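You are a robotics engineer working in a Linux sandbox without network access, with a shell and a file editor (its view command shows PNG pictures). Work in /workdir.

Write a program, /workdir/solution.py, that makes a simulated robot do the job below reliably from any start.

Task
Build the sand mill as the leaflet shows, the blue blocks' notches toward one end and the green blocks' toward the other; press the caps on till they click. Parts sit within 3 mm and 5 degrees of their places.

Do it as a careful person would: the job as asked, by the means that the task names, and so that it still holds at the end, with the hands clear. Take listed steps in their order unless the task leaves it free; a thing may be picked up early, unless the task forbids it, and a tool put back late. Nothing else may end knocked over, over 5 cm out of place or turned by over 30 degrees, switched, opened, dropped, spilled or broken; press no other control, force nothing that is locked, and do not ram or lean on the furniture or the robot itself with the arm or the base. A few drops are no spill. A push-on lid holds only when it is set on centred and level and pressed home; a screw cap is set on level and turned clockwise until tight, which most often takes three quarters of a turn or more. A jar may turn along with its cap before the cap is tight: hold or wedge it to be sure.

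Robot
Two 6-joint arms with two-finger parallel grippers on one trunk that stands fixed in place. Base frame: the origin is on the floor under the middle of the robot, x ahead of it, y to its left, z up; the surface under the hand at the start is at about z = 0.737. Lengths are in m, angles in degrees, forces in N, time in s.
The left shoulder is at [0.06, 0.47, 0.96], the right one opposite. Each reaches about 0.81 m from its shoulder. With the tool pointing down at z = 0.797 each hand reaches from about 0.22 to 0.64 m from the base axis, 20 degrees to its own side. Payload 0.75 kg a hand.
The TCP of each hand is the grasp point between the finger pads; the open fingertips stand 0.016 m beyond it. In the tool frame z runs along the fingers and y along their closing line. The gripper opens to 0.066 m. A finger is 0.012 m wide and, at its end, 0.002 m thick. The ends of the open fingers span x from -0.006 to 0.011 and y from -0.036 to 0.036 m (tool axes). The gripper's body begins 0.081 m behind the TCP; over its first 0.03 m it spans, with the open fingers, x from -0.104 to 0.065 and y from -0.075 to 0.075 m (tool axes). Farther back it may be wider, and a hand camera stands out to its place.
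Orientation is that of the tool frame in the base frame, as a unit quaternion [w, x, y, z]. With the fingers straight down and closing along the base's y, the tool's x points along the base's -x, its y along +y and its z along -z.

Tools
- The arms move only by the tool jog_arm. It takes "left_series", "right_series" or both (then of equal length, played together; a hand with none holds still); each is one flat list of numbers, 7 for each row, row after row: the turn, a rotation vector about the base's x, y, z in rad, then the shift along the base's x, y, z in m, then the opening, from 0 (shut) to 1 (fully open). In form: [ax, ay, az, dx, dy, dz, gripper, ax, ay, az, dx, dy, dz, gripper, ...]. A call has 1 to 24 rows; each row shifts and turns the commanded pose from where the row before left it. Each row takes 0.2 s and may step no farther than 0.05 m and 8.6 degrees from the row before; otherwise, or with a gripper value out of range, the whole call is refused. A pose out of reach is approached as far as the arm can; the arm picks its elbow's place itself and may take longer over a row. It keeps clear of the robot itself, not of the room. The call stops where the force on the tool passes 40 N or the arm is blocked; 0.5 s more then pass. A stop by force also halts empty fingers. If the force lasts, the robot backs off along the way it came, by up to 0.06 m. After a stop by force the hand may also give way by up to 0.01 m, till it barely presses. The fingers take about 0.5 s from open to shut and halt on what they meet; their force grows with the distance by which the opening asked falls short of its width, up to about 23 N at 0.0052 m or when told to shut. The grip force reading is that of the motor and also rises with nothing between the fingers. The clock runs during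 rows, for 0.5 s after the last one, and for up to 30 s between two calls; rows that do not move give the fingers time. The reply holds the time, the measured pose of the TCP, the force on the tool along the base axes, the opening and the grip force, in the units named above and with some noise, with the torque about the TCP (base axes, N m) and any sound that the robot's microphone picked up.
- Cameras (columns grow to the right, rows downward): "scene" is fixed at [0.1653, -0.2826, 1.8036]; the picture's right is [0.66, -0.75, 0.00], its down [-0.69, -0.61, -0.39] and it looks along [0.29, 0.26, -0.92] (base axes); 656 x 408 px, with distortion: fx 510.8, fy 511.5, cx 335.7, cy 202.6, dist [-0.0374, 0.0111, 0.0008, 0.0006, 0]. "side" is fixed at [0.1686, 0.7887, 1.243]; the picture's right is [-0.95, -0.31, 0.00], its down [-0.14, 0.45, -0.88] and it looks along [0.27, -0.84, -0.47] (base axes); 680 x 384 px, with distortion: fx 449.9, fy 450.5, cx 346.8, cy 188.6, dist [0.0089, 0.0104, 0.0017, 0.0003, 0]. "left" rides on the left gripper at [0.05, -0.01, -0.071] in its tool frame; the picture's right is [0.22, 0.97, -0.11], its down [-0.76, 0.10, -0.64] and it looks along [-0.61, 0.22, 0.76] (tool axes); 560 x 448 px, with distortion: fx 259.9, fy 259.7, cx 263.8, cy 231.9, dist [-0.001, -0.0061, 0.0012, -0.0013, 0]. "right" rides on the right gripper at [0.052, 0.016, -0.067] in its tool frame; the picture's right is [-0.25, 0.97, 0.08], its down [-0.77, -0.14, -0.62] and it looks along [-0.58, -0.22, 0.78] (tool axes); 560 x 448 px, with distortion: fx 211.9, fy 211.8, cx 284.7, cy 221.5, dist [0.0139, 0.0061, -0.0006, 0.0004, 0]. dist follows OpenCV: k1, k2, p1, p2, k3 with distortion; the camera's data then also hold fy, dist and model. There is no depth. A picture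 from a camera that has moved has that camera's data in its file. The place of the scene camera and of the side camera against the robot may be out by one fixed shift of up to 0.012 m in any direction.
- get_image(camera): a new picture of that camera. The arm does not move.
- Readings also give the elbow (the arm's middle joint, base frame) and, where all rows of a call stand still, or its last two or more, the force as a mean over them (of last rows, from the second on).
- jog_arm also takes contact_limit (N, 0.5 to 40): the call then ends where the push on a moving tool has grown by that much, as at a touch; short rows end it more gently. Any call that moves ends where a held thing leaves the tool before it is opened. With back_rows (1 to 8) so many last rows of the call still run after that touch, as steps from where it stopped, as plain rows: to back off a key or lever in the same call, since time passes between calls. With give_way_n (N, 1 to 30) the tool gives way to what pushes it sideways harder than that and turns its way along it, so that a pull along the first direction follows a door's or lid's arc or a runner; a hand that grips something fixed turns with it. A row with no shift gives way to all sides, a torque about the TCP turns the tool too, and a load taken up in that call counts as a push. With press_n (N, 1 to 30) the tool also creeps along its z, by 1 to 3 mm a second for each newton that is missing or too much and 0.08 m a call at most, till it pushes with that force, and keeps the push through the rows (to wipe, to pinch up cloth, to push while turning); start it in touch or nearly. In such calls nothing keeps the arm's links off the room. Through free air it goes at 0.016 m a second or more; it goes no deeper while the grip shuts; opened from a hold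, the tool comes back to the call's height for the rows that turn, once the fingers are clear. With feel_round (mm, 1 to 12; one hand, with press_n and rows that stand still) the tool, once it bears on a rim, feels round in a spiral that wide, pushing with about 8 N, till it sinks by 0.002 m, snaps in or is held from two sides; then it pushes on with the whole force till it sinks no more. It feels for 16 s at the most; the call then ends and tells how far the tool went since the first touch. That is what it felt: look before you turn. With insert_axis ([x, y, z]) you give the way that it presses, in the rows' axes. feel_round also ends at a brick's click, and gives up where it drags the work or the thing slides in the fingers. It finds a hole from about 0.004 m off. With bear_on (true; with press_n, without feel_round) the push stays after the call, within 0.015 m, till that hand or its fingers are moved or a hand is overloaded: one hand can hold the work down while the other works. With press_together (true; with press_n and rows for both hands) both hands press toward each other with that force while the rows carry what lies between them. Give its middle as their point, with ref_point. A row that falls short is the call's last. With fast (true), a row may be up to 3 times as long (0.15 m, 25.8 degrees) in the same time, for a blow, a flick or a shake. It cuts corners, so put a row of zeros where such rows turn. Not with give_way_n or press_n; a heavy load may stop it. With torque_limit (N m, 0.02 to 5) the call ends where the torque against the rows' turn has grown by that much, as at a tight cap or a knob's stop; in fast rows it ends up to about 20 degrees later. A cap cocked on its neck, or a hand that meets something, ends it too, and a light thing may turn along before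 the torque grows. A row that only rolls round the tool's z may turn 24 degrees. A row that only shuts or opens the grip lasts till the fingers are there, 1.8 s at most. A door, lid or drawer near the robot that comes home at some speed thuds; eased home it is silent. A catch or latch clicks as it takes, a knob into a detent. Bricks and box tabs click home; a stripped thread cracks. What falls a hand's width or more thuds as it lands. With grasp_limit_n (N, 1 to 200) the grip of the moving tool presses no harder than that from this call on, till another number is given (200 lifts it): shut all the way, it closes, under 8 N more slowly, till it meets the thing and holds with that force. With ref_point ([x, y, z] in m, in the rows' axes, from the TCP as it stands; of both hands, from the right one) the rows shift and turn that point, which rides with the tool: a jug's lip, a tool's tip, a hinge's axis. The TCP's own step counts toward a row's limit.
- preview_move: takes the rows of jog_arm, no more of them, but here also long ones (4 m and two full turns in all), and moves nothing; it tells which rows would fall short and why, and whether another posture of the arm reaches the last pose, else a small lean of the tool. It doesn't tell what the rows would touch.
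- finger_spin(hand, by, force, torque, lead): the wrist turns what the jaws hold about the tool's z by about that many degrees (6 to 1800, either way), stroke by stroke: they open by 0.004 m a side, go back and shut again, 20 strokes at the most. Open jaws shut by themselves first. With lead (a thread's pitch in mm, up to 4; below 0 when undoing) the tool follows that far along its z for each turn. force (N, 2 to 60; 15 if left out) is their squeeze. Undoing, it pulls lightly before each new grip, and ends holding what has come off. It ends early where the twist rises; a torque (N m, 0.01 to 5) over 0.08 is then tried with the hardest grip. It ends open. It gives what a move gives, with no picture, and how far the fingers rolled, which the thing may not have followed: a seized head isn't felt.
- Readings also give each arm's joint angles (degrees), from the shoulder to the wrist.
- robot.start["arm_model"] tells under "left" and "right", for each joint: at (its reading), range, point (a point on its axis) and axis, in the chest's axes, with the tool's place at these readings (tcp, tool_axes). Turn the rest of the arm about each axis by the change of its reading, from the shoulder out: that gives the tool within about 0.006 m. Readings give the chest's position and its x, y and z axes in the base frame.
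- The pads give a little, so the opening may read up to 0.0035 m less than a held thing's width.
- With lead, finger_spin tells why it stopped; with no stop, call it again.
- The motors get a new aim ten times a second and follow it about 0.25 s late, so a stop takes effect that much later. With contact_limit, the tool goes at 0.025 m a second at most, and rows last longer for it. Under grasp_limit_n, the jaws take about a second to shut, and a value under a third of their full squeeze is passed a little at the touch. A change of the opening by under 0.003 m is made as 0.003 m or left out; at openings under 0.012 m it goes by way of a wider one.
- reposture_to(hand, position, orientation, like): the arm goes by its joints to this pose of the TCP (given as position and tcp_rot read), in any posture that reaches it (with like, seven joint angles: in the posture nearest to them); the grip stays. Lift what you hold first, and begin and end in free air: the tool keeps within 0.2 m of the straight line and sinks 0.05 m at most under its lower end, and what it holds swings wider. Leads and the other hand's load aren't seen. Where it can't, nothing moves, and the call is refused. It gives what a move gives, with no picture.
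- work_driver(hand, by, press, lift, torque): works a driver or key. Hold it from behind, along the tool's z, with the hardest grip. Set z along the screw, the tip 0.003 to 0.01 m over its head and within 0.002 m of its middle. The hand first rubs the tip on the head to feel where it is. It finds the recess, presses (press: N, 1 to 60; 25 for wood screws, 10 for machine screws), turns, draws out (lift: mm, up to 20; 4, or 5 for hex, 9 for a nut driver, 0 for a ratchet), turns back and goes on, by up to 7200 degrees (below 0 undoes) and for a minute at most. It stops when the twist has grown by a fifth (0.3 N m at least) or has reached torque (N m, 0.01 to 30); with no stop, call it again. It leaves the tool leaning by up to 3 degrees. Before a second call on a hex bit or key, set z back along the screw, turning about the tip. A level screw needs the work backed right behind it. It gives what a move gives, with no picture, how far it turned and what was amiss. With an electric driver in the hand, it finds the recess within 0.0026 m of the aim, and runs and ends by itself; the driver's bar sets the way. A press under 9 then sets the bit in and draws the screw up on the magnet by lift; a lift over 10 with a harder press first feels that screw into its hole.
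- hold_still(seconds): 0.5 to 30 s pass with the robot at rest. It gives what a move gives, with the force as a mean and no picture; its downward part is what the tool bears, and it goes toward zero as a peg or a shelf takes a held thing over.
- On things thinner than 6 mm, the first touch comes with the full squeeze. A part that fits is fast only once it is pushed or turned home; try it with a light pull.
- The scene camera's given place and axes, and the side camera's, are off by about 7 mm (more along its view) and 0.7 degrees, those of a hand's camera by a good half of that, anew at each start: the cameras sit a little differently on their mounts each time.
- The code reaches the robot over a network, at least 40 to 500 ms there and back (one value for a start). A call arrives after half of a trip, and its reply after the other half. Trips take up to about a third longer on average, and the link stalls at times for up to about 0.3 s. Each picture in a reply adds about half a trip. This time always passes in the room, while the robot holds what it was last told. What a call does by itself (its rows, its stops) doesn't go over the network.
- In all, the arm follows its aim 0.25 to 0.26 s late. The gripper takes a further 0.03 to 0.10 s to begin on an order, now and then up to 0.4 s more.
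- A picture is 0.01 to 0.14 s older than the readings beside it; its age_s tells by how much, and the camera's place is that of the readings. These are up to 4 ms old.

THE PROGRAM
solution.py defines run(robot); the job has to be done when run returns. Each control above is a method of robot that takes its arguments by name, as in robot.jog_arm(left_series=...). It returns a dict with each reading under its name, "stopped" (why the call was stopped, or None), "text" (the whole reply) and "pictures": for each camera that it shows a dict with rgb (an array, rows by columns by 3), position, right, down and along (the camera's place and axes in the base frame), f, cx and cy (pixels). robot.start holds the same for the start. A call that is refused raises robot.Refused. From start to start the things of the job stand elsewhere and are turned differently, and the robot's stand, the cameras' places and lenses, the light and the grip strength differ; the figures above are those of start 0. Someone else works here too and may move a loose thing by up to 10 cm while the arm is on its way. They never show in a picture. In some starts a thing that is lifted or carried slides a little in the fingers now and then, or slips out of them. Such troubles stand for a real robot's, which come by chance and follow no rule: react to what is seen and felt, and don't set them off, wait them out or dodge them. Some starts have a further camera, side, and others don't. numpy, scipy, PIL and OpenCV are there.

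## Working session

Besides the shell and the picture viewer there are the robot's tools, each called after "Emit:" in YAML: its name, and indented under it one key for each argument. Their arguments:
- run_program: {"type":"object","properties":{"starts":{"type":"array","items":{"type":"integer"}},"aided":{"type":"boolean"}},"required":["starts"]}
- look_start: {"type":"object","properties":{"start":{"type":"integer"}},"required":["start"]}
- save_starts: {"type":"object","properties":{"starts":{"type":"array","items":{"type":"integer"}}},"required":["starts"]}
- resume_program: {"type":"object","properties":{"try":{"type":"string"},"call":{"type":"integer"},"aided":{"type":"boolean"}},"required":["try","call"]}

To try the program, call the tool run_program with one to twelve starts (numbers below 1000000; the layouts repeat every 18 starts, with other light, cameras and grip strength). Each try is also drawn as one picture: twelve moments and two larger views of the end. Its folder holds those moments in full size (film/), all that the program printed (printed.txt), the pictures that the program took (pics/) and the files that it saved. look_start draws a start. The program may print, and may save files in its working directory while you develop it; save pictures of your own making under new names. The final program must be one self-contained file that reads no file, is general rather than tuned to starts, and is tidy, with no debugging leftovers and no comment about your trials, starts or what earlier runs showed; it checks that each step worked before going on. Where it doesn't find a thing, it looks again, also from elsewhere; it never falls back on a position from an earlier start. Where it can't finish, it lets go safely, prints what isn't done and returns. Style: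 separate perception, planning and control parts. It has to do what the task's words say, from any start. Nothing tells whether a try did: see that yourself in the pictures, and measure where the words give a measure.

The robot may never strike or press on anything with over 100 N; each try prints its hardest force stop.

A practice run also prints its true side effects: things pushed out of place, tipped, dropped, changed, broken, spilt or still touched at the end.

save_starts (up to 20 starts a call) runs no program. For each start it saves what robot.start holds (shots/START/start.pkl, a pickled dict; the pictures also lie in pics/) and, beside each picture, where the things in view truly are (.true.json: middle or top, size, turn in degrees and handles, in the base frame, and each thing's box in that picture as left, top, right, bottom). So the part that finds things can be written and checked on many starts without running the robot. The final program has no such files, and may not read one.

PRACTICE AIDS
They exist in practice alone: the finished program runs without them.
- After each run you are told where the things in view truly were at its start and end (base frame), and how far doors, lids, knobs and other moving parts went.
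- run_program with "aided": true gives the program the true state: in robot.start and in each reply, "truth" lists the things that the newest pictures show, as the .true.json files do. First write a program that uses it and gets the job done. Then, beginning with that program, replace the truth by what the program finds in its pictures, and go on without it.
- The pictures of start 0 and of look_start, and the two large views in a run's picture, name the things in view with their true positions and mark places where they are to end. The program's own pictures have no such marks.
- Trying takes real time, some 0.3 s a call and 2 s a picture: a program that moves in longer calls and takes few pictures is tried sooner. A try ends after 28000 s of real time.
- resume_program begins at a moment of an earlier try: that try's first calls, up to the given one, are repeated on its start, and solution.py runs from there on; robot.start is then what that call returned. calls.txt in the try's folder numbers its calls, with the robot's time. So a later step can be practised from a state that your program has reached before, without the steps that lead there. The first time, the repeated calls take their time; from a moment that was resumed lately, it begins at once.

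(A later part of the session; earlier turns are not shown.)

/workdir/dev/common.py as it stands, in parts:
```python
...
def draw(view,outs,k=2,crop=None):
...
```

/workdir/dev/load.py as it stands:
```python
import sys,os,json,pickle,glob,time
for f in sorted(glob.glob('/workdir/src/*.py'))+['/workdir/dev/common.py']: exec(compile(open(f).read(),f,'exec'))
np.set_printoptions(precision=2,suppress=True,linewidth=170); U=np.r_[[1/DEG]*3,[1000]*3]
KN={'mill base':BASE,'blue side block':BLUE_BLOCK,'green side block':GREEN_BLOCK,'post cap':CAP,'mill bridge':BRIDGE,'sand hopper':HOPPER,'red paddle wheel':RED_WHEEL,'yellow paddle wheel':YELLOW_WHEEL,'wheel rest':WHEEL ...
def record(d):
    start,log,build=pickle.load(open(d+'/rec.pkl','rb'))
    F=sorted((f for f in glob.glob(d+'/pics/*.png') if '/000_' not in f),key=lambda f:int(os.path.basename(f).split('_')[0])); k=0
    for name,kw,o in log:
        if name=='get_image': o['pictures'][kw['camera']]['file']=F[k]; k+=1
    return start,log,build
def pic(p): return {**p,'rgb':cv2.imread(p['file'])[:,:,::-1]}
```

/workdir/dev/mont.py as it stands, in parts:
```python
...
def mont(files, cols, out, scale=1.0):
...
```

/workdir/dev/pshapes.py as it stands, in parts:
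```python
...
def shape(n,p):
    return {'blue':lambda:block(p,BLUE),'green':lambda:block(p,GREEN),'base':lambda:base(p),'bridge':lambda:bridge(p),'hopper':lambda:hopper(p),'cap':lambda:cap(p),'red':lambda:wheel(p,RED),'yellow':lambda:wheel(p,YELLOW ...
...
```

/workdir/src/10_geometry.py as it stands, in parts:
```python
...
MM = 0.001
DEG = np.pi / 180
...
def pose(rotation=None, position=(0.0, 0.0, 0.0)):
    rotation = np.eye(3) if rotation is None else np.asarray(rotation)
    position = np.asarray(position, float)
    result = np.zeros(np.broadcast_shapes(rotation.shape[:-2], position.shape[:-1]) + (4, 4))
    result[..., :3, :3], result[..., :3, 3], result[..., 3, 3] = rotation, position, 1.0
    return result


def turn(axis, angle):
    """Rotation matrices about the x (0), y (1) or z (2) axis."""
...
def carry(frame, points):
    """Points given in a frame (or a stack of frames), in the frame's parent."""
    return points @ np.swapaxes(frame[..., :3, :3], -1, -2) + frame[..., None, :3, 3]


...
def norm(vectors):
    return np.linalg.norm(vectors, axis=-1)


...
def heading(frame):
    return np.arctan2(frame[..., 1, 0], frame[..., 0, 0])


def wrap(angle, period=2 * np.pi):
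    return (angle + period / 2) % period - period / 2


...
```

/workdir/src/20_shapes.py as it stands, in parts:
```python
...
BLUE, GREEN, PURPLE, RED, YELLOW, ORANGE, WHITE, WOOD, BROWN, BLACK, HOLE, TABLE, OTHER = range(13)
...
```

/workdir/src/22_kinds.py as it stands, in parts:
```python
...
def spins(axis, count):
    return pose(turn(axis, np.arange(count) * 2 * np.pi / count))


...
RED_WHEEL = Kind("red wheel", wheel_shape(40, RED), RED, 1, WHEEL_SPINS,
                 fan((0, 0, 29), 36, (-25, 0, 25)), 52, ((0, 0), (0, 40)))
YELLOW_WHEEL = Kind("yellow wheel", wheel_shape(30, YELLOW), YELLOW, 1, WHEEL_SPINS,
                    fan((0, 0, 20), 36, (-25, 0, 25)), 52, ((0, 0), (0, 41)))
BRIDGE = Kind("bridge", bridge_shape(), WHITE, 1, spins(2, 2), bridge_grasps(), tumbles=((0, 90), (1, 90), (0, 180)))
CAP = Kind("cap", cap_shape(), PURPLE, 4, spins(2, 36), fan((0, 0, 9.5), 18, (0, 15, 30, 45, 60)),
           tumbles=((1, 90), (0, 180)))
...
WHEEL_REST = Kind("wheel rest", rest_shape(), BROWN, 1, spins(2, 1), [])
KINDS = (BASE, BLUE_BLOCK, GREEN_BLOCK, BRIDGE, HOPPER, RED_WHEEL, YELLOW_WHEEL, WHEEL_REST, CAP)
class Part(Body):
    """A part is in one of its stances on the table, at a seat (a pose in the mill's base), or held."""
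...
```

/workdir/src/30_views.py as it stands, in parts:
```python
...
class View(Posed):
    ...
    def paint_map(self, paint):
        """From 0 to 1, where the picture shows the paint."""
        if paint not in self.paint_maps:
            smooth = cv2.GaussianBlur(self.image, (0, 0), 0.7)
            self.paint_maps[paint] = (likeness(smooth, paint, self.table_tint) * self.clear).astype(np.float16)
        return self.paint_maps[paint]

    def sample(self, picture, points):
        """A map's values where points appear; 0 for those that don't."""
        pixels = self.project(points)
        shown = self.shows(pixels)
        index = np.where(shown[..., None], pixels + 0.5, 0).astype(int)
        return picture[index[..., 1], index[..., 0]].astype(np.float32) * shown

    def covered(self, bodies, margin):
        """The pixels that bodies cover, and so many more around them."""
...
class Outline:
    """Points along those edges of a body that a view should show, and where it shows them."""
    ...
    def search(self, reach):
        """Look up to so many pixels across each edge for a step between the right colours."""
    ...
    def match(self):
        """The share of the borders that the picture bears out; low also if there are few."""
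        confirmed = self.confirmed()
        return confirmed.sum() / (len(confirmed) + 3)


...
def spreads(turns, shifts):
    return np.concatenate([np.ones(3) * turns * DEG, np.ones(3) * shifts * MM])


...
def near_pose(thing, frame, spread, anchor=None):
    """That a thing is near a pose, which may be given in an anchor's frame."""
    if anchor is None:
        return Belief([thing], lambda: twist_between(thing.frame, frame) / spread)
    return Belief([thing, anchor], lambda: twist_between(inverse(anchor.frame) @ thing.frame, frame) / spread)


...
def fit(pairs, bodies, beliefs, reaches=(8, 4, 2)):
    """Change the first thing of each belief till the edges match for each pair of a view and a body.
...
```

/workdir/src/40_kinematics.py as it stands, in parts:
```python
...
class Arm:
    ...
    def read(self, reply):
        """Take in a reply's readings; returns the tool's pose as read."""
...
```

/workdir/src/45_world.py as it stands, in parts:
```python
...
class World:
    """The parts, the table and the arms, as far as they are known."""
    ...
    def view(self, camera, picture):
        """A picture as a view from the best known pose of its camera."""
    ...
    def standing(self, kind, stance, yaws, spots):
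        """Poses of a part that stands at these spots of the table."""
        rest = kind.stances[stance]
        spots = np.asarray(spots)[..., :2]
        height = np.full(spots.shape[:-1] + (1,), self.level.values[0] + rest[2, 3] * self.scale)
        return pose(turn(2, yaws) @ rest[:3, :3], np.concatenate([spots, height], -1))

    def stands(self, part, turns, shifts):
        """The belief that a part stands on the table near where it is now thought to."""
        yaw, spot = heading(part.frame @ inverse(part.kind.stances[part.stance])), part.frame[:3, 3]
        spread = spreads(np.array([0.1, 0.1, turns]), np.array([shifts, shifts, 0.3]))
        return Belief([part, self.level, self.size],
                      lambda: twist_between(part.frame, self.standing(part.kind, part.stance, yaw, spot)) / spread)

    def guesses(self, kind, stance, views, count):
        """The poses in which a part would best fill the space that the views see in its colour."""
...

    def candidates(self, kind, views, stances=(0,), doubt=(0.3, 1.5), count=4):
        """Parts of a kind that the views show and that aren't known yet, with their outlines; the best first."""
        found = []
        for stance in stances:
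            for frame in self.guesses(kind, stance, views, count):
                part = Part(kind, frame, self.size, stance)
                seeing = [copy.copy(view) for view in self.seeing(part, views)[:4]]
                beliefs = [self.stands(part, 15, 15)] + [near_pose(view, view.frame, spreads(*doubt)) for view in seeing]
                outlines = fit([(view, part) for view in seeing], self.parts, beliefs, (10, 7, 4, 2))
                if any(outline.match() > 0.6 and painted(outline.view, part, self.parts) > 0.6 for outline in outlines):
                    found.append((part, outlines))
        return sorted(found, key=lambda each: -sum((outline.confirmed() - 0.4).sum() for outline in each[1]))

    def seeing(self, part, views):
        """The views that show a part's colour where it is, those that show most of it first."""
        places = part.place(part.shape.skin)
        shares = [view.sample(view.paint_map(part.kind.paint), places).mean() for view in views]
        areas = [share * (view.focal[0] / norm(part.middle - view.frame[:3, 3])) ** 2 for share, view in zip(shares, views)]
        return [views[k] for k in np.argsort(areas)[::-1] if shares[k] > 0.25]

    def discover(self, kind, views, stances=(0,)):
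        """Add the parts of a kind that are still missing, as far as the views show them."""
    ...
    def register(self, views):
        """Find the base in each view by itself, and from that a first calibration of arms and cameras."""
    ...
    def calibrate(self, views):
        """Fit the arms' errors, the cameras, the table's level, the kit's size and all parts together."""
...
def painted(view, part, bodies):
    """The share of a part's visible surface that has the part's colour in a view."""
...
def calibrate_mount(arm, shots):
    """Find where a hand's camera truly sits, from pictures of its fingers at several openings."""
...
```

Emit:
run_program:
  starts: [1,5,9,10,13,14]
  aided: true

```text
start 1: the program ran to its end; ended at 108 s after 53 calls; force stops 0; side effects: none; picture: runs/011_start1/film.png
truly, at the start (base frame, m): mill base middle [0.486, -0.051, 0.835], turned -20.0 degrees; blue side block middle [0.27, 0.145, 0.77], turned -77.0 degrees; blue side block middle [0.463, 0.111, 0.77], turned -127.0 degrees; green side block middle [0.343, 0.162, 0.782], turned 119.0 degrees; green side block middle [0.597, 0.239, 0.782], turned 166.0 degrees; red paddle wheel middle [0.289, -0.307, 0.794], turned 88.0 degrees; yellow paddle wheel middle [0.286, -0.395, 0.794], turned 88.0 degrees; mill bridge middle [0.456, -0.336, 0.763], turned 135.0 degrees; sand hopper middle [0.386, -0.466, 0.772], turned 102.0 degrees; post cap middle [0.285, 0.002, 0.755], turned 178.0 degrees; post cap middle [0.398, 0.389, 0.755], turned 0.0 degrees; post cap middle [0.568, 0.139, 0.755], turned -127.0 degrees; post cap middle [0.313, 0.288, 0.755], turned 69.0 degrees; wheel rest middle [0.287, -0.349, 0.773], turned -92.0 degrees
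truly, at the end (base frame, m): mill base middle [0.486, -0.051, 0.835], turned -20.0 degrees; blue side block middle [0.27, 0.145, 0.77], turned -77.0 degrees; blue side block middle [0.463, 0.111, 0.77], turned -127.0 degrees; green side block middle [0.343, 0.162, 0.782], turned 119.0 degrees; green side block middle [0.597, 0.239, 0.782], turned 166.0 degrees; red paddle wheel middle [0.289, -0.307, 0.794], turned 88.0 degrees; yellow paddle wheel middle [0.286, -0.395, 0.794], turned 88.0 degrees; mill bridge middle [0.456, -0.336, 0.763], turned 135.0 degrees; sand hopper middle [0.386, -0.466, 0.772], turned 102.0 degrees; post cap middle [0.285, 0.002, 0.755], turned 178.0 degrees; post cap middle [0.398, 0.389, 0.755], turned 0.0 degrees; post cap middle [0.568, 0.139, 0.755], turned -127.0 degrees; post cap middle [0.313, 0.288, 0.755], turned 69.0 degrees; wheel rest middle [0.287, -0.349, 0.773], turned -92.0 degrees
truly, parts that move: sand pail handle turns from 93 (shut) to -93 (open) degrees: 93 at the start, 93 to 93 on the way, 93 at the end
2 3 5 1 cpu 1 pics 18

start 5: the program ran to its end; ended at 116 s after 79 calls; force stops 0; side effects: none; picture: runs/011_start5/film.png
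truly, at the start (base frame, m): mill base middle [0.409, -0.168, 0.835], turned -110.0 degrees; blue side block middle [0.497, 0.059, 0.765], turned -56.0 degrees; blue side block middle [0.367, 0.078, 0.765], turned 104.0 degrees; green side block middle [0.315, 0.059, 0.778], turned -90.0 degrees; green side block middle [0.643, 0.127, 0.778], turned 69.0 degrees; red paddle wheel middle [0.325, -0.398, 0.791], turned 74.0 degrees; yellow paddle wheel middle [0.298, -0.491, 0.791], turned 74.0 degrees; mill bridge middle [0.553, -0.266, 0.756], turned -98.0 degrees; sand hopper middle [0.54, -0.469, 0.767], turned 156.0 degrees; post cap middle [0.369, 0.307, 0.748], turned 103.0 degrees; post cap middle [0.425, 0.226, 0.748], turned -77.0 degrees; post cap middle [0.323, 0.237, 0.748], turned 35.0 degrees; post cap middle [0.611, -0.128, 0.748], turned 46.0 degrees; wheel rest middle [0.313, -0.442, 0.768], turned -106.0 degrees
truly, at the end (base frame, m): mill base middle [0.409, -0.168, 0.835], turned -110.0 degrees; blue side block middle [0.497, 0.059, 0.765], turned -56.0 degrees; blue side block middle [0.367, 0.078, 0.765], turned 104.0 degrees; green side block middle [0.315, 0.059, 0.778], turned -90.0 degrees; green side block middle [0.643, 0.127, 0.778], turned 69.0 degrees; red paddle wheel middle [0.325, -0.398, 0.791], turned 74.0 degrees; yellow paddle wheel middle [0.298, -0.491, 0.791], turned 74.0 degrees; mill bridge middle [0.553, -0.266, 0.756], turned -98.0 degrees; sand hopper middle [0.54, -0.469, 0.767], turned 156.0 degrees; post cap middle [0.369, 0.307, 0.748], turned 103.0 degrees; post cap middle [0.425, 0.226, 0.748], turned -77.0 degrees; post cap middle [0.323, 0.237, 0.748], turned 35.0 degrees; post cap middle [0.611, -0.128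, 0.748], turned 46.0 degrees; wheel rest middle [0.313, -0.442, 0.768], turned -106.0 degrees
truly, parts that move: sand pail handle turns from 93 (shut) to -93 (open) degrees: 93 at the start, 93 to 93 on the way, 93 at the end
5 9 15 8 cpu 1 pics 18

start 9: the program ran to its end; ended at 107 s after 70 calls; force stops 0; side effects: none; picture: runs/011_start9/film.png
truly, at the start (base frame, m): mill base middle [0.293, -0.219, 0.85], turned 170.0 degrees; blue side block middle [0.514, -0.06, 0.776], turned -85.0 degrees; blue side block middle [0.405, 0.11, 0.776], turned 48.0 degrees; green side block middle [0.454, -0.068, 0.789], turned 94.0 degrees; green side block middle [0.278, 0.136, 0.789], turned 96.0 degrees; red paddle wheel middle [0.314, -0.42, 0.803], turned 89.0 degrees; yellow paddle wheel middle [0.312, -0.521, 0.803], turned 89.0 degrees; mill bridge middle [0.469, -0.491, 0.767], turned 165.0 degrees; sand hopper middle [0.506, -0.65, 0.778], turned 169.0 degrees; post cap middle [0.462, 0.052, 0.758], turned -61.0 degrees; post cap middle [0.486, 0.211, 0.758], turned 97.0 degrees; post cap middle [0.53, 0.121, 0.758], turned 98.0 degrees; post cap middle [0.383, 0.295, 0.758], turned -146.0 degrees; leaflet middle [0.687, -0.228, 0.891], turned -98.0 degrees; wheel rest middle [0.313, -0.468, 0.779], turned -91.0 degrees
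truly, at the end (base frame, m): mill base middle [0.293, -0.219, 0.85], turned 170.0 degrees; blue side block middle [0.514, -0.06, 0.776], turned -85.0 degrees; blue side block middle [0.405, 0.11, 0.776], turned 48.0 degrees; green side block middle [0.454, -0.068, 0.789], turned 94.0 degrees; green side block middle [0.278, 0.136, 0.789], turned 96.0 degrees; red paddle wheel middle [0.314, -0.42, 0.803], turned 89.0 degrees; yellow paddle wheel middle [0.312, -0.521, 0.803], turned 89.0 degrees; mill bridge middle [0.469, -0.491, 0.767], turned 165.0 degrees; sand hopper middle [0.506, -0.65, 0.778], turned 169.0 degrees; post cap middle [0.462, 0.052, 0.758], turned -61.0 degrees; post cap middle [0.486, 0.211, 0.758], turned 97.0 degrees; post cap middle [0.53, 0.121, 0.758], turned 98.0 degrees; post cap middle [0.383, 0.295, 0.758], turned -146.0 degrees; wheel rest middle [0.313, -0.468, 0.779], turned -91.0 degrees
truly, parts that move: sand pail handle turns from 93 (shut) to -93 (open) degrees: 93 at the start, 93 to 93 on the way, 93 at the end
10 15 1 2 cpu 1 pics 18

start 10: the program ran to its end; ended at 108 s after 78 calls; force stops 0; side effects: none; picture: runs/011_start10/film.png
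truly, at the start (base frame, m): mill base middle [0.467, -0.049, 0.84], turned -153.0 degrees; blue side block middle [0.284, 0.121, 0.771], turned 80.0 degrees; blue side block middle [0.504, 0.137, 0.771], turned 177.0 degrees; green side block middle [0.369, 0.168, 0.784], turned 68.0 degrees; green side block middle [0.223, -0.068, 0.784], turned -52.0 degrees; red paddle wheel middle [0.289, -0.295, 0.797], turned 80.0 degrees; yellow paddle wheel middle [0.273, -0.388, 0.797], turned 80.0 degrees; mill bridge middle [0.493, -0.196, 0.763], turned -168.0 degrees; sand hopper middle [0.475, -0.39, 0.773], turned -129.0 degrees; post cap middle [0.459, 0.212, 0.755], turned -114.0 degrees; post cap middle [0.409, 0.094, 0.755], turned -3.0 degrees; post cap middle [0.471, 0.072, 0.755], turned 175.0 degrees; post cap middle [0.351, 0.341, 0.755], turned -15.0 degrees; wheel rest middle [0.282, -0.339, 0.774], turned -100.0 degrees; sand pail handle middle [0.718, -0.552, 0.874], turned to 93.0 degrees (shut 93.0, open -93.0); sand pail middle [0.751, -0.514, 0.817], turned -41.0 degrees
truly, at the end (base frame, m): mill base middle [0.467, -0.049, 0.84], turned -153.0 degrees; blue side block middle [0.284, 0.121, 0.771], turned 80.0 degrees; blue side block middle [0.504, 0.137, 0.771], turned 177.0 degrees; green side block middle [0.369, 0.168, 0.784], turned 68.0 degrees; green side block middle [0.223, -0.068, 0.784], turned -52.0 degrees; red paddle wheel middle [0.289, -0.295, 0.797], turned 80.0 degrees; yellow paddle wheel middle [0.273, -0.388, 0.797], turned 80.0 degrees; mill bridge middle [0.493, -0.196, 0.763], turned -168.0 degrees; sand hopper middle [0.475, -0.39, 0.773], turned -129.0 degrees; post cap middle [0.459, 0.212, 0.755], turned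 -114.0 degrees; post cap middle [0.409, 0.094, 0.755], turned -3.0 degrees; post cap middle [0.471, 0.072, 0.755], turned 175.0 degrees; post cap middle [0.351, 0.341, 0.755], turned -15.0 degrees; wheel rest middle [0.282, -0.339, 0.774], turned -100.0 degrees
truly, parts that move: sand pail handle turns from 93 (shut) to -93 (open) degrees: 93 at the start, 93 to 93 on the way, 93 at the end
10 4 12 10 cpu 1 pics 18

start 13: the program ran to its end; ended at 107 s after 70 calls; force stops 0; side effects: none; picture: runs/011_start13/film.png
truly, at the start (base frame, m): mill base middle [0.473, -0.068, 0.825], turned -157.0 degrees; blue side block middle [0.531, 0.208, 0.757], turned -110.0 degrees; blue side block middle [0.449, 0.166, 0.757], turned -92.0 degrees; green side block middle [0.368, 0.085, 0.769], turned -77.0 degrees; green side block middle [0.64, 0.042, 0.769], turned -87.0 degrees; red paddle wheel middle [0.333, -0.28, 0.782], turned 98.0 degrees; yellow paddle wheel middle [0.345, -0.374, 0.782], turned 98.0 degrees; mill bridge middle [0.608, -0.26, 0.749], turned 44.0 degrees; sand hopper middle [0.461, -0.535, 0.759], turned -6.0 degrees; post cap middle [0.36, 0.36, 0.74], turned 29.0 degrees; post cap middle [0.449, 0.074, 0.74], turned -32.0 degrees; post cap middle [0.642, 0.351, 0.74], turned 54.0 degrees; post cap middle [0.534, 0.298, 0.74], turned -83.0 degrees; wheel rest middle [0.339, -0.324, 0.76], turned -82.0 degrees
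truly, at the end (base frame, m): mill base middle [0.473, -0.068, 0.825], turned -157.0 degrees; blue side block middle [0.531, 0.208, 0.757], turned -110.0 degrees; blue side block middle [0.449, 0.166, 0.757], turned -92.0 degrees; green side block middle [0.368, 0.085, 0.769], turned -77.0 degrees; green side block middle [0.64, 0.042, 0.769], turned -87.0 degrees; red paddle wheel middle [0.333, -0.28, 0.782], turned 98.0 degrees; yellow paddle wheel middle [0.345, -0.374, 0.782], turned 98.0 degrees; mill bridge middle [0.608, -0.26, 0.749], turned 44.0 degrees; sand hopper middle [0.461, -0.535, 0.759], turned -6.0 degrees; post cap middle [0.36, 0.36, 0.74], turned 29.0 degrees; post cap middle [0.449, 0.074, 0.74], turned -32.0 degrees; post cap middle [0.642, 0.351, 0.74], turned 54.0 degrees; post cap middle [0.534, 0.298, 0.74], turned -83.0 degrees; wheel rest middle [0.339, -0.324, 0.76], turned -82.0 degrees
truly, parts that move: sand pail handle turns from 93 (shut) to -93 (open) degrees: 93 at the start, 93 to 93 on the way, 93 at the end
6 1 15 6 cpu 1 pics 18

start 14: the program ran to its end; ended at 83 s after 49 calls; force stops 0; side effects: none; picture: runs/011_start14/film.png
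truly, at the start (base frame, m): mill base middle [0.391, -0.145, 0.836], turned -69.0 degrees; blue side block middle [0.224, 0.081, 0.763], turned -85.0 degrees; blue side block middle [0.587, 0.006, 0.763], turned -95.0 degrees; green side block middle [0.388, 0.148, 0.776], turned 104.0 degrees; green side block middle [0.607, 0.194, 0.776], turned 99.0 degrees; red paddle wheel middle [0.33, -0.34, 0.79], turned 83.0 degrees; yellow paddle wheel middle [0.318, -0.44, 0.79], turned 83.0 degrees; mill bridge middle [0.507, -0.418, 0.754], turned -68.0 degrees; sand hopper middle [0.596, -0.563, 0.765], turned 35.0 degrees; post cap middle [0.44, 0.259, 0.745], turned -35.0 degrees; post cap middle [0.387, 0.25, 0.745], turned -115.0 degrees; post cap middle [0.354, 0.096, 0.745], turned 38.0 degrees; post cap middle [0.633, 0.304, 0.745], turned -76.0 degrees; wheel rest middle [0.325, -0.387, 0.766], turned -97.0 degrees
truly, at the end (base frame, m): mill base middle [0.391, -0.145, 0.836], turned -69.0 degrees; blue side block middle [0.224, 0.081, 0.763], turned -85.0 degrees; blue side block middle [0.587, 0.006, 0.763], turned -95.0 degrees; green side block middle [0.388, 0.148, 0.776], turned 104.0 degrees; green side block middle [0.607, 0.194, 0.776], turned 99.0 degrees; red paddle wheel middle [0.33, -0.34, 0.79], turned 83.0 degrees; yellow paddle wheel middle [0.318, -0.44, 0.79], turned 83.0 degrees; mill bridge middle [0.507, -0.418, 0.754], turned -68.0 degrees; sand hopper middle [0.596, -0.563, 0.765], turned 35.0 degrees; post cap middle [0.44, 0.259, 0.745], turned -35.0 degrees; post cap middle [0.387, 0.25, 0.745], turned -115.0 degrees; post cap middle [0.354, 0.096, 0.745], turned 38.0 degrees; post cap middle [0.633, 0.304, 0.745], turned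 -76.0 degrees; wheel rest middle [0.325, -0.387, 0.766], turned -97.0 degrees
truly, parts that move: sand pail handle turns from 93 (shut) to -93 (open) degrees: 93 at the start, 93 to 93 on the way, 93 at the end
2 0 3 2 cpu 0 pics 18
```

```bash
cd /workdir && export OMP_NUM_THREADS=1 OPENBLAS_NUM_THREADS=1; rm -rf runs/010_*; ls runs/011_start1 runs/011_start1/pics | head -40; time python3 dev/t_survey.py runs/011_start1
```

```text
runs/011_start1:
calls.txt
film
film.png
pics
printed.txt
rec.pkl
solution.py

runs/011_start1/pics:
000_left.json
000_left.png
000_right.json
000_right.png
000_scene.json
000_scene.png
000_side.json
000_side.png
006_scene.json
006_scene.png
007_side.json
007_side.png
010_left.json
010_left.png
015_left.json
015_left.png
019_left.json
019_left.png
022_left.json
022_left.png
028_left.json
028_left.png
031_left.json
031_left.png
033_left.json
033_left.png
035_left.json
035_left.png
040_right.json
040_right.png
left 0.88 [-0.03 -0.13 -0.14 -2.99  1.03  3.97]
right 0.89 [-0.12  0.12 -0.15  2.2   1.07 -4.92]
reg 0.9670406176445472 [741.1]
1 t [0.33 4.14 7.45 0.64] scale 0.9219 0.9243 z [-7.72] 6
MISSING mill bridge [0.456, -0.336, 0.763]
MISSING post cap [0.285, 0.002, 0.755]
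MISSING post cap [0.313, 0.288, 0.755]
MISSING post cap [0.398, 0.389, 0.755]
MISSING post cap [0.568, 0.139, 0.755]
MISSING red paddle wheel [0.289, -0.307, 0.794]
MISSING wheel rest [0.287, -0.349, 0.773]
MISSING yellow paddle wheel [0.286, -0.395, 0.794]
  gauge [-6.23  3.6  -9.66 -3.93] max res 2.4 yaw [-0.3 -0.9 -0.9  0.  -0.8  1. ]
  slack [0.04 0.03 0.03 0.09 0.12 0.08]
real	0m12.881s
user	0m12.555s
sys	0m0.316s
```

```bash
cd /workdir && export OMP_NUM_THREADS=1 OPENBLAS_NUM_THREADS=1; cat dev/mont.py; cat > dev/svy.py <<'E'
exec(open('/workdir/dev/load.py').read())
def survey_views(d):
    start,log,_=record(d); W=World(start); shots=[]
    for name,kw,o in log:
        if name=='get_image': shots.append((kw['camera'],pic(o['pictures'][kw['camera']]),last))
        else: last=o
    for a in W.arms:
        calibrate_mount(a,[(p,o[a.name+'_grip_width']) for c,p,o in shots if c==a.name][-3:])
    V=[]
    for c,p,o in shots:
        for a in W.arms: a.read(o)
        if min(a.opening for a in W.arms)>0.06: V.append(W.view(c,p))
    return W,V
E
cat > /tmp/a.py <<'E'
exec(open('/workdir/dev/svy.py').read())
W,V=survey_views('runs/011_start1'); W.register(V); W.calibrate(V)
for k in KINDS: W.discover(k,V)
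W.calibrate(V)
for k in (BRIDGE,CAP,RED_WHEEL,YELLOW_WHEEL,WHEEL_REST):
    print(k.name)
    for frame in W.guesses(k,0,V,4):
        part=Part(k,frame,W.size); seeing=[copy.copy(v) for v in W.seeing(part,V)[:4]]
        beliefs=[W.stands(part,15,15)]+[near_pose(v,v.frame,spreads(.3,1.5)) for v in seeing]
        O=fit([(v,part) for v in seeing],W.parts,beliefs,(10,7,4,2))
        print(frame[:3,3]*1000,round(heading(frame)/DEG),part.frame[:3,3]*1000,[(len(o.points),round(o.match(),2),round(painted(o.view,part,W.parts),2)) for o in O])
O=[Outline(v,p,W.parts) for v in V for p in W.parts]
for o in O: o.search(3)
mont([draw(v,O,1) for v in V],4,'out/a.png',0.85)
E
python3 /tmp/a.py
```

```text
import cv2, numpy as np, sys
def mont(files, cols, out, scale=1.0):
    ims=[cv2.imread(f) if isinstance(f,str) else f for f in files]
    ims=[cv2.resize(i,None,fx=scale,fy=scale,interpolation=cv2.INTER_CUBIC if scale>1 else cv2.INTER_AREA) for i in ims]
    h=max(i.shape[0] for i in ims); w=max(i.shape[1] for i in ims)
    rows=(len(ims)+cols-1)//cols
    M=np.zeros((rows*h,cols*w,3),np.uint8)
    for k,i in enumerate(ims):
        M[k//cols*h:k//cols*h+i.shape[0],k%cols*w:k%cols*w+i.shape[1]]=i
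    cv2.imwrite(out,M)
if __name__=='__main__':
    mont(sys.argv[4:],int(sys.argv[2]),sys.argv[1],float(sys.argv[3]))
bridge
[ 746.   -128.    738.53] 30 [ 742.9  -126.74  738.53] [(142, np.float64(0.12), np.float32(1.0)), (139, np.float64(0.14), np.float32(0.97)), (113, np.float64(0.15), np.float32(0.8)), (101, np.float64(0.17), np.float32(0.8))]
[ 728.   -152.    738.53] 100 [ 721.54 -152.45  738.54] [(166, np.float64(0.23), np.float32(0.99)), (122, np.float64(0.08), np.float32(0.99)), (159, np.float64(0.37), np.float32(0.86)), (125, np.float64(0.21), np.float32(0.91))]
[ 734.   -140.    738.53] 0 [ 731.04 -137.58  738.52] [(167, np.float64(0.21), np.float32(0.99)), (131, np.float64(0.14), np.float32(0.98)), (146, np.float64(0.32), np.float32(0.71)), (132, np.float64(0.22), np.float32(0.86))]
[ 740.   -128.    738.53] 110 [ 732.6  -131.88  738.52] [(153, np.float64(0.19), np.float32(0.99)), (138, np.float64(0.11), np.float32(0.9)), (116, np.float64(0.16), np.float32(0.87)), (89, np.float64(0.14), np.float32(0.89))]
cap
red wheel
[ 374.   -446.    786.47] 100 [ 371.82 -446.82  786.46] [(56, np.float64(0.17), np.float32(0.86)), (26, np.float64(0.05), np.float32(0.98)), (32, np.float64(0.09), np.float32(0.89)), (43, np.float64(0.23), np.float32(0.95))]
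[ 374.   -440.    786.47] 70 [ 370.83 -447.09  786.46] [(55, np.float64(0.18), np.float32(0.83)), (30, np.float64(0.12), np.float32(0.98)), (32, np.float64(0.18), np.float32(0.98)), (40, np.float64(0.17), np.float32(0.75))]
[ 374.   -452.    786.47] 130 [ 374.35 -446.44  786.46] [(50, np.float64(0.15), np.float32(0.75)), (27, np.float64(0.15), np.float32(0.98)), (54, np.float64(0.1), np.float32(0.87)), (41, np.float64(0.24), np.float32(0.78))]
[ 368.   -422.    786.47] 100 [ 367.23 -426.2   786.46] [(62, np.float64(0.26), np.float32(0.75)), (37, np.float64(0.1), np.float32(0.9)), (29, np.float64(0.34), np.float32(0.93)), (31, np.float64(0.04), np.float32(0.9))]
yellow wheel
[806.   358.   786.47] 100 [798.73 360.3  786.44] [(64, np.float64(0.41), np.float32(0.91)), (79, np.float64(0.21), np.float32(0.71)), (78, np.float64(0.31), np.float32(0.7)), (67, np.float64(0.25), np.float32(0.68))]
[812.   358.   786.47] 60 [799.73 360.54 786.44] [(83, np.float64(0.54), np.float32(0.94)), (62, np.float64(0.36), np.float32(0.71)), (71, np.float64(0.42), np.float32(0.7)), (76, np.float64(0.35), np.float32(0.72))]
[800.   358.   786.47] 170 [795.38 361.05 786.45] [(66, np.float64(0.25), np.float32(0.92)), (58, np.float64(0.22), np.float32(0.75)), (35, np.float64(0.18), np.float32(0.73)), (36, np.float64(0.15), np.float32(0.76))]
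[800.   358.   786.47] 140 [796.99 359.02 786.46] [(38, np.float64(0.2), np.float32(0.85)), (76, np.float64(0.37), np.float32(0.7)), (66, np.float64(0.38), np.float32(0.71)), (46, np.float64(0.29), np.float32(0.71))]
wheel rest
[482.   -44.   738.53] 150 [477.23 -45.34 738.55] [(155, np.float64(0.32), np.float32(0.73)), (105, np.float64(0.31), np.float32(0.59)), (115, np.float64(0.36), np.float32(0.6)), (150, np.float64(0.27), np.float32(0.6))]
[ 278.   -350.    738.53] 90 [ 277.94 -346.75  738.54] [(200, np.float64(0.37), np.float32(0.69)), (163, np.float64(0.68), np.float32(0.79)), (163, np.float64(0.67), np.float32(0.76)), (135, np.float64(0.52), np.float32(0.81))]
[ 278.   -350.    738.53] -90 [ 277.56 -346.45  738.53] [(196, np.float64(0.37), np.float32(0.71)), (166, np.float64(0.65), np.float32(0.77)), (163, np.float64(0.61), np.float32(0.75)), (132, np.float64(0.51), np.float32(0.84))]
[482.   -44.   738.53] -20 [480.81 -47.95 738.54] [(154, np.float64(0.37), np.float32(0.75)), (96, np.float64(0.35), np.float32(0.59)), (116, np.float64(0.31), np.float32(0.58)), (130, np.float64(0.44), np.float32(0.63))]
```

View /workdir/out/a.png

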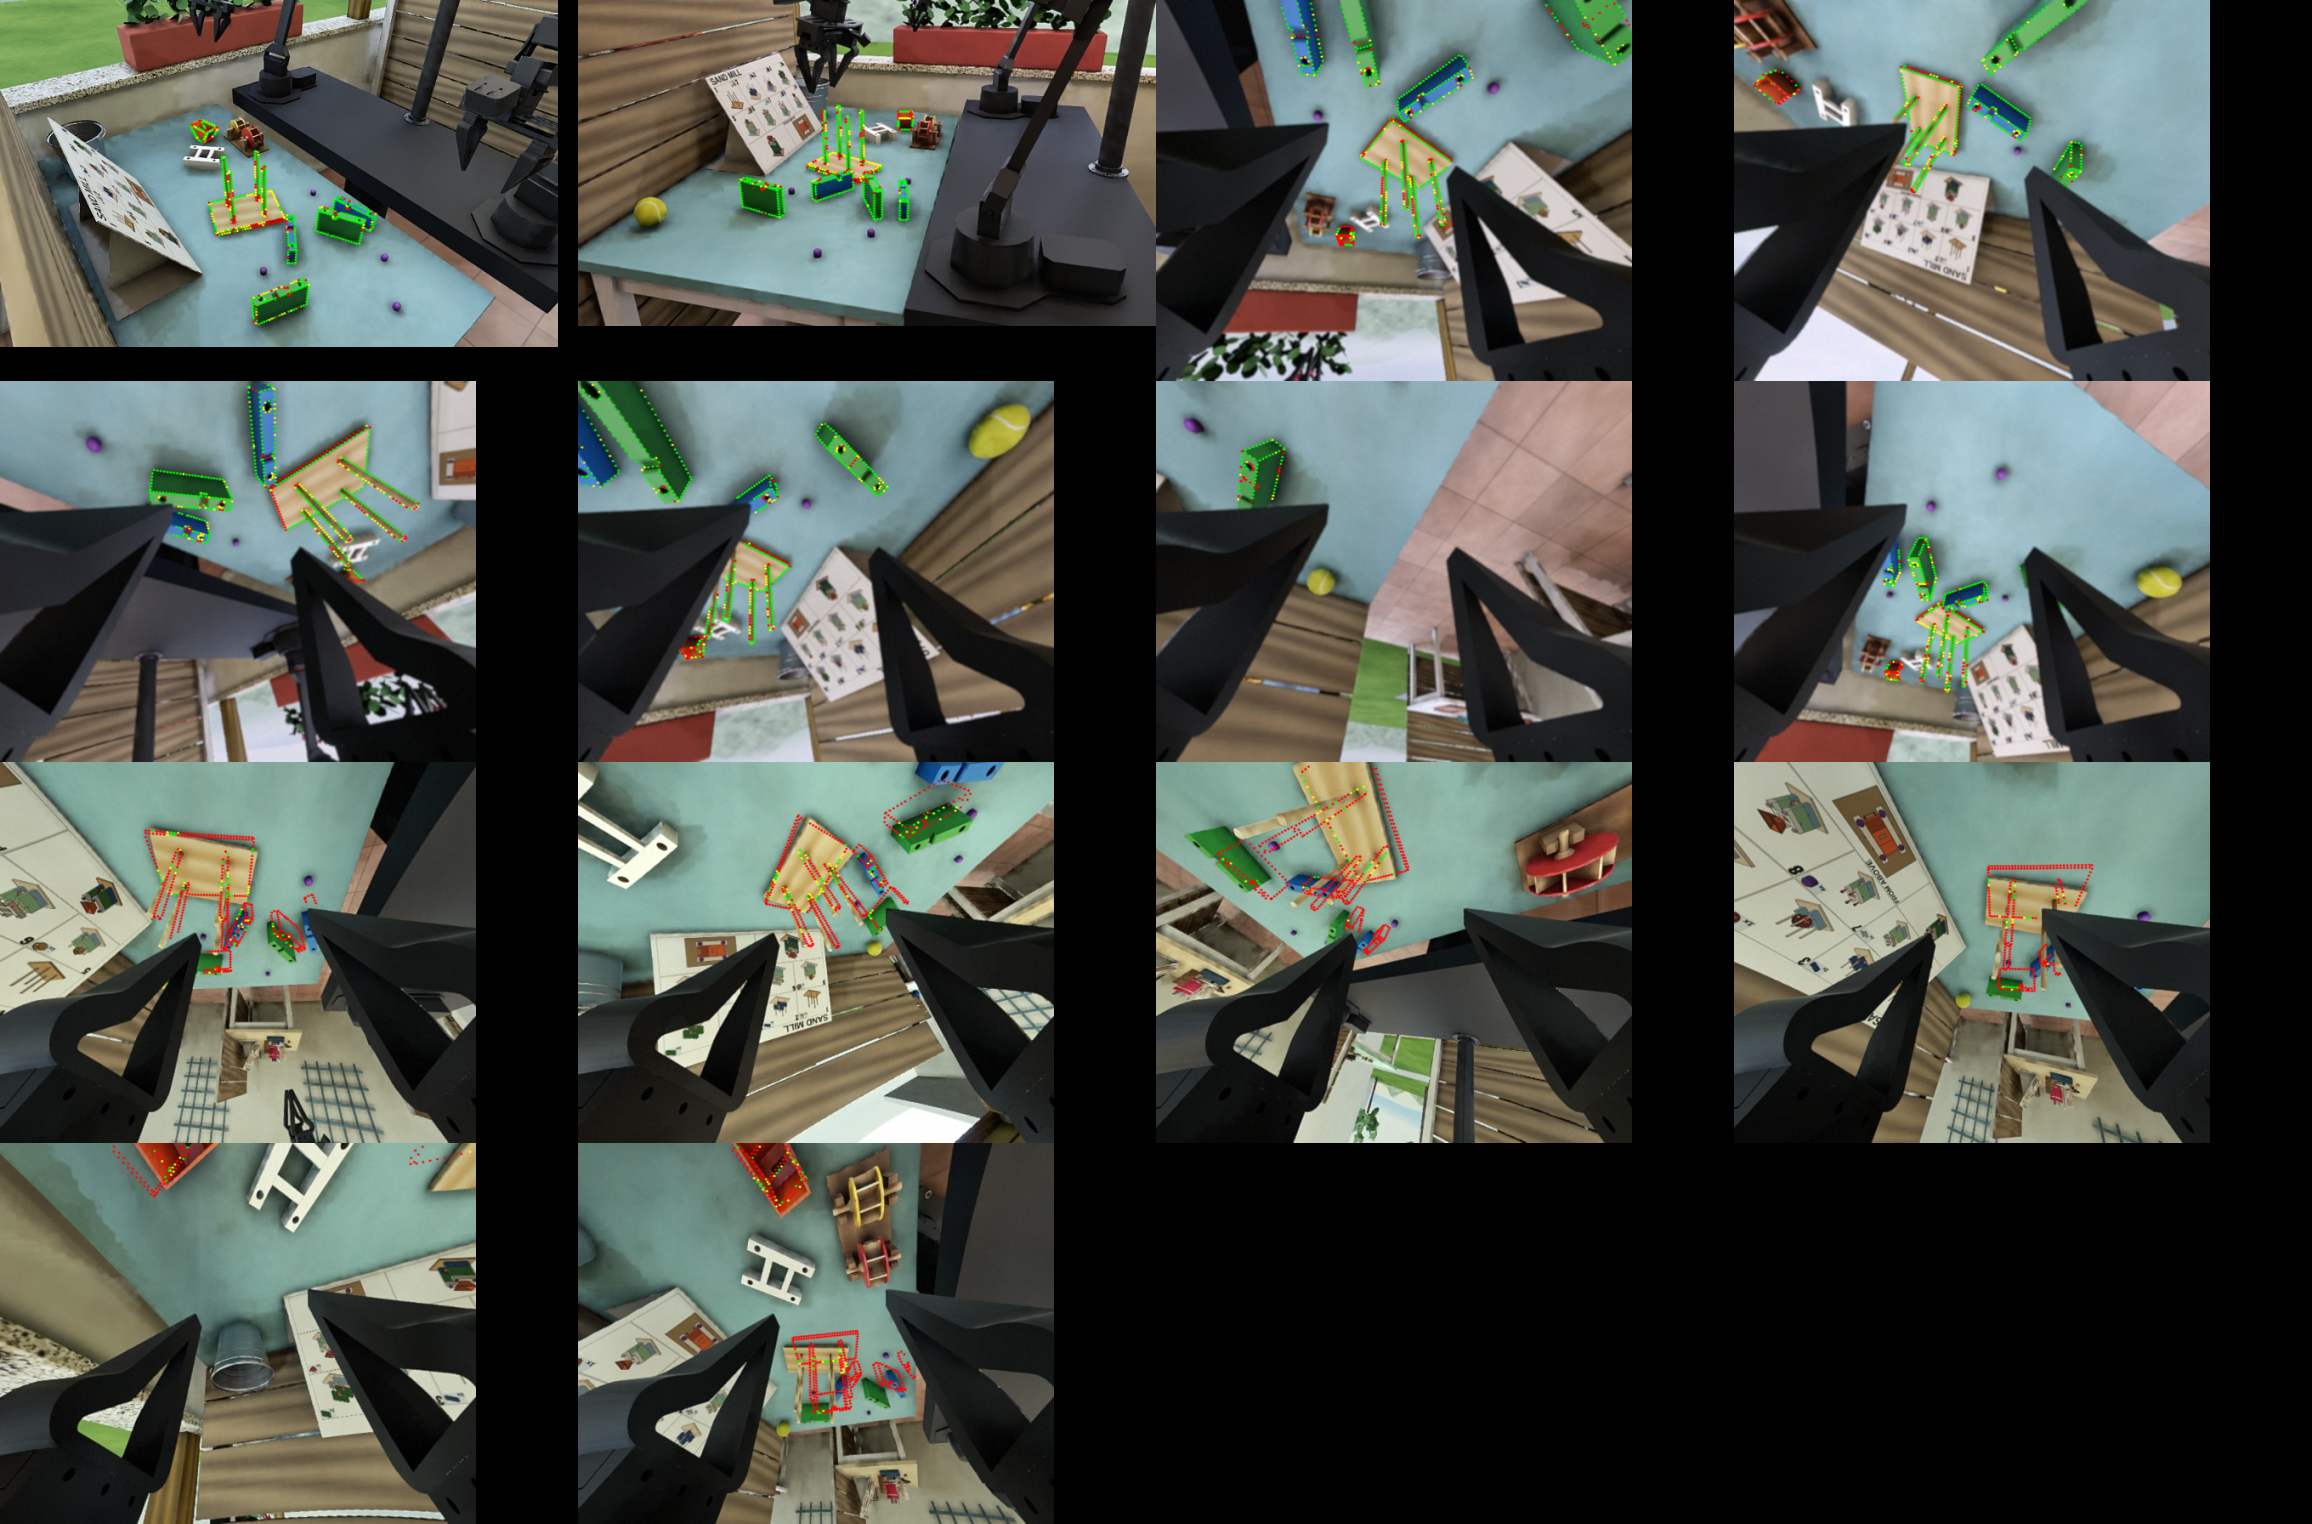

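```bash
cd /workdir && export OMP_NUM_THREADS=1 OPENBLAS_NUM_THREADS=1; cat > dev/ed.py <<'E'
import re
def sub(f,a,b,n=1):
    p='/workdir/'+(f if '/' in f else 'src/'+[x for x in __import__('os').listdir('/workdir/src') if x.startswith(f)][0]); s=open(p).read()
    assert s.count(a)>=1 and (n==0 or s.count(a)==n),(f,s.count(a),a); open(p,'w').write(s.replace(a,b))
def redef(f,name,new,cls=None):
    """replace a def/class (by name; optional class) with new text"""
    p='/workdir/src/'+[x for x in __import__('os').listdir('/workdir/src') if x.startswith(f)][0]; s=open(p).read()
    import ast; t=ast.parse(s); pool=t.body if cls is None else [c for c in t.body if getattr(c,'name','')==cls][0].body
    N=[n for n in pool if getattr(n,'name','')==name] or [n for c in t.body if isinstance(c,ast.ClassDef) for n in c.body if getattr(n,'name','')==name]
    assert len(N)==1,(name,len(N)); n=N[0]; L=s.split('\n'); a=min([n.lineno]+[d.lineno for d in n.decorator_list])-1
    if new.strip(): L[a:n.end_lineno]=new.strip('\n').split('\n')
    else:
        while a and not L[a-1].strip(): a-=1
        del L[a:n.end_lineno]
    open(p,'w').write('\n'.join(L))
E
cat > /tmp/e.py <<'E'
exec(open('/workdir/dev/ed.py').read())
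redef('45','guesses','''
    def guesses(self, kind, stance, views, count=3):
        """The poses in which a part would best fill a space of its colour that has bare table around it."""
        cell, (low, high) = self.SEARCH_CELL, self.SEARCH_AREA
        skin = carry(kind.stances[stance], kind.shape.skin[::1 + len(kind.shape.skin) // 150]) * self.scale
        bearings = spins(2, 24)[:, :3, 0]
        ring = skin[(bearings @ skin.T).argmax(1)] * (1, 1, 0) + 20 * MM * bearings
        round_part = kind is CAP and stance != 1
        yaws = np.arange(0, 1 if round_part else 180 if stance == 0 and len(kind.symmetries) > 1 else 360, 10) * DEG
        cells = np.append(((high - low) / cell).astype(int), round(skin[:, 2].max() / cell) + 1)
        places = np.moveaxis(np.indices(cells, np.float32), 0, -1) * cell + np.append(low, self.level.values)
        votes, voters, bare = np.zeros(cells, np.float32), 0.5, np.zeros(cells[:2], np.float32)
        for view in views:
            unclaimed = 1 - view.covered([part for part in self.parts if look_alike(part.kind.paint, kind.paint)], 2)
            vote = view.sample((view.paint_map(kind.paint) - 0.6 * view.paint_map(TABLE) + 1) * unclaimed, places)
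            votes, voters = votes + vote - (vote > 0), voters + (vote > 0)
            bare = np.maximum(bare, view.sample(view.paint_map(TABLE), places[:, :, 0]))
        votes = votes / voters
        spots = np.argwhere(ndimage.maximum_filter(votes.max(2), 5) > 0.2)

        def means(grid, points):
            padded = np.pad(grid, ((30, 30), (30, 30), (0, 0)))
            strides = np.array(padded.strides) // padded.itemsize
            offsets = np.round(carry(pose(turn(2, yaws)), points) / cell).astype(int) @ strides
            return np.array([padded.take(((spots + 30) @ strides[:2])[:, None] + turned).mean(1) for turned in offsets])

        scores = means(votes, skin) * np.minimum(means(bare[..., None].copy(), ring) / 0.6, 1) ** 2
        found = []
        while len(found) < 2 * count and scores.max(initial=0) > 0.06:
            near = norm(spots - spots[scores.max(0).argmax()]) * cell < 0.4 * np.ptp(skin[:, :2], axis=0).max() + cell
            local, scores[:, near] = scores * near, 0
            for _ in yaws[:2]:
                turned, spot = np.unravel_index(local.argmax(), local.shape)
                found.append(self.standing(kind, stance, yaws[turned], low + spots[spot] * cell))
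                local[abs(wrap(yaws - yaws[turned], yaws[-1] + 10 * DEG)) < 25 * DEG] = 0
        return found
''')
sub('45','doubt=(0.3, 1.5), count=4','doubt=(0.3, 1.5)')
sub('45','self.guesses(kind, stance, views, count):','self.guesses(kind, stance, views):')
open('/workdir/src/25_colours.py','a').write('''

def look_alike(paint, other):
    return paint == other or {paint, other} in ({RED, ORANGE}, {WOOD, BROWN}, {WOOD, YELLOW})
''')
E
python3 /tmp/e.py; for s in 1 5 9; do python3 dev/t_survey.py runs/011_start$s; done > /tmp/o1 & for s in 10 13 14; do python3 dev/t_survey.py runs/011_start$s; done >/tmp/o2; wait; cat /tmp/o1 /tmp/o2
```

```text
left 0.88 [-0.03 -0.13 -0.14 -2.99  1.03  3.97]
right 0.89 [-0.12  0.12 -0.15  2.2   1.07 -4.92]
reg 0.9721652129981853 [739.1]
1 t [0.32 5.45 8.71 0.7 ] scale 0.9224 0.9243 z [-8.23] 8
MISSING green side block [0.597, 0.239, 0.782]
MISSING mill bridge [0.456, -0.336, 0.763]
MISSING post cap [0.285, 0.002, 0.755]
MISSING post cap [0.398, 0.389, 0.755]
MISSING post cap [0.568, 0.139, 0.755]
MISSING yellow paddle wheel [0.286, -0.395, 0.794]
  gauge [-6.18  3.22 -7.19 -2.43] max res 2.2 yaw [-0.1 -0.8 -0.8 -0.7  0.  -4.8  0.9 -0.3]
  slack [0.04 0.03 0.04 0.1  0.13 0.04]
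left 0.91 [ 0.29  0.04 -0.1  -2.2  -3.36  0.37]
right 0.93 [ 0.28 -0.14 -0.18  1.08 -0.39  0.83]
reg 1.0015903437161455 [737.65]
5 t [0.32 4.92 9.43 1.08] scale 1.0059 1.0125 z [0.] 12
MISSING mill bridge [0.553, -0.266, 0.756]
MISSING yellow paddle wheel [0.298, -0.491, 0.791]
  gauge [ 0.4   2.27 -6.08 -4.48] max res 5.4 yaw [-0.   0.1 -0.8 -0.7 -0.3  0.   0.   0.   0.   1.2 -0.5 -0.9]
  slack [0.04 0.03 0.04 0.14 0.11 0.25]
left 0.8 [ 0.2   0.14 -0.02  0.81 -0.53 -1.54]
right 0.85 [ 0.46  0.13 -0.19  1.39  2.56 -4.14]
reg 1.0385400592652205 [734.89]
9 t [0.32 4.93 9.77 0.95] scale 1.048 1.0604 z [-5.39] 12
MISSING mill bridge [0.469, -0.491, 0.767]
MISSING post cap [0.383, 0.295, 0.758]
  gauge [ 1.83 -1.21  3.77 -5.05] max res 1.8 yaw [ 0.1 -0.2  0.2 -0.4  0.3  0.   0.   0.   0.9  1.  -0.8  0. ]
  slack [0.03 0.01 0.02 0.02 0.08 0.09]
left 0.93 [-0.43 -0.12  0.19 -4.13  3.12  1.07]
right 0.94 [-0.06  0.05  0.26  1.14  0.51  2.74]
reg 0.9783007239994088 [743.98]
10 t [0.34 5.1  9.88 1.26] scale 0.9768 0.9818 z [-0.71] 12
MISSING mill bridge [0.493, -0.196, 0.763]
MISSING yellow paddle wheel [0.273, -0.388, 0.797]
  gauge [-0.29 -0.45 -1.13  2.53] max res 2.5 yaw [ 0.4 -0.2  0.4  0.2 -0.6  0.   0.   0.   0.   0.1 -0.2  0.1]
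  slack [0.03 0.02 0.07 0.12 0.22 0.18]
left 0.89 [-0.29  0.22 -0.16 -2.48  2.75  4.97]
right 0.91 [ 0.1   0.03  0.14 -7.6  -4.43  7.43]
reg 0.9840056022432623 [733.88]
13 t [0.33 4.77 8.93 0.65] scale 0.9745 0.9837 z [-1.32] 7
MISSING green side block [0.368, 0.085, 0.769]
MISSING mill bridge [0.608, -0.26, 0.749]
MISSING post cap [0.449, 0.074, 0.74]
MISSING post cap [0.534, 0.298, 0.74]
MISSING post cap [0.642, 0.351, 0.74]
MISSING sand hopper [0.461, -0.535, 0.759]
MISSING wheel rest [0.339, -0.324, 0.76]
MISSING yellow paddle wheel [0.345, -0.374, 0.782]
  gauge [ 2.11  3.58 -5.32 -0.91] max res 8.2 yaw [-3.1  0.2 -0.8 -0.7  0.  -0.6]
  slack [0.03 0.04 0.06 0.09 0.08 0.14]
left 0.82 [ 0.14  0.26 -0.05  2.   -2.93 -4.12]
right 0.87 [-0.4   0.13  0.14 -1.58 -1.65  1.09]
reg 1.0304620797660835 [734.74]
14 t [ 0.32  4.81 10.04  1.31] scale 1.0405 1.0451 z [1.29] 14
  gauge [ 5.84  0.51 -4.34  0.63] max res 1.2 yaw [-0.5 -0.2 -0.2  0.   0.4 -0.6  0.   0.   0.   0.   0.1 -0.1 -0.1  0.4]
  slack [0.03 0.04 0.04 0.16 0.12 0.2 ]
```

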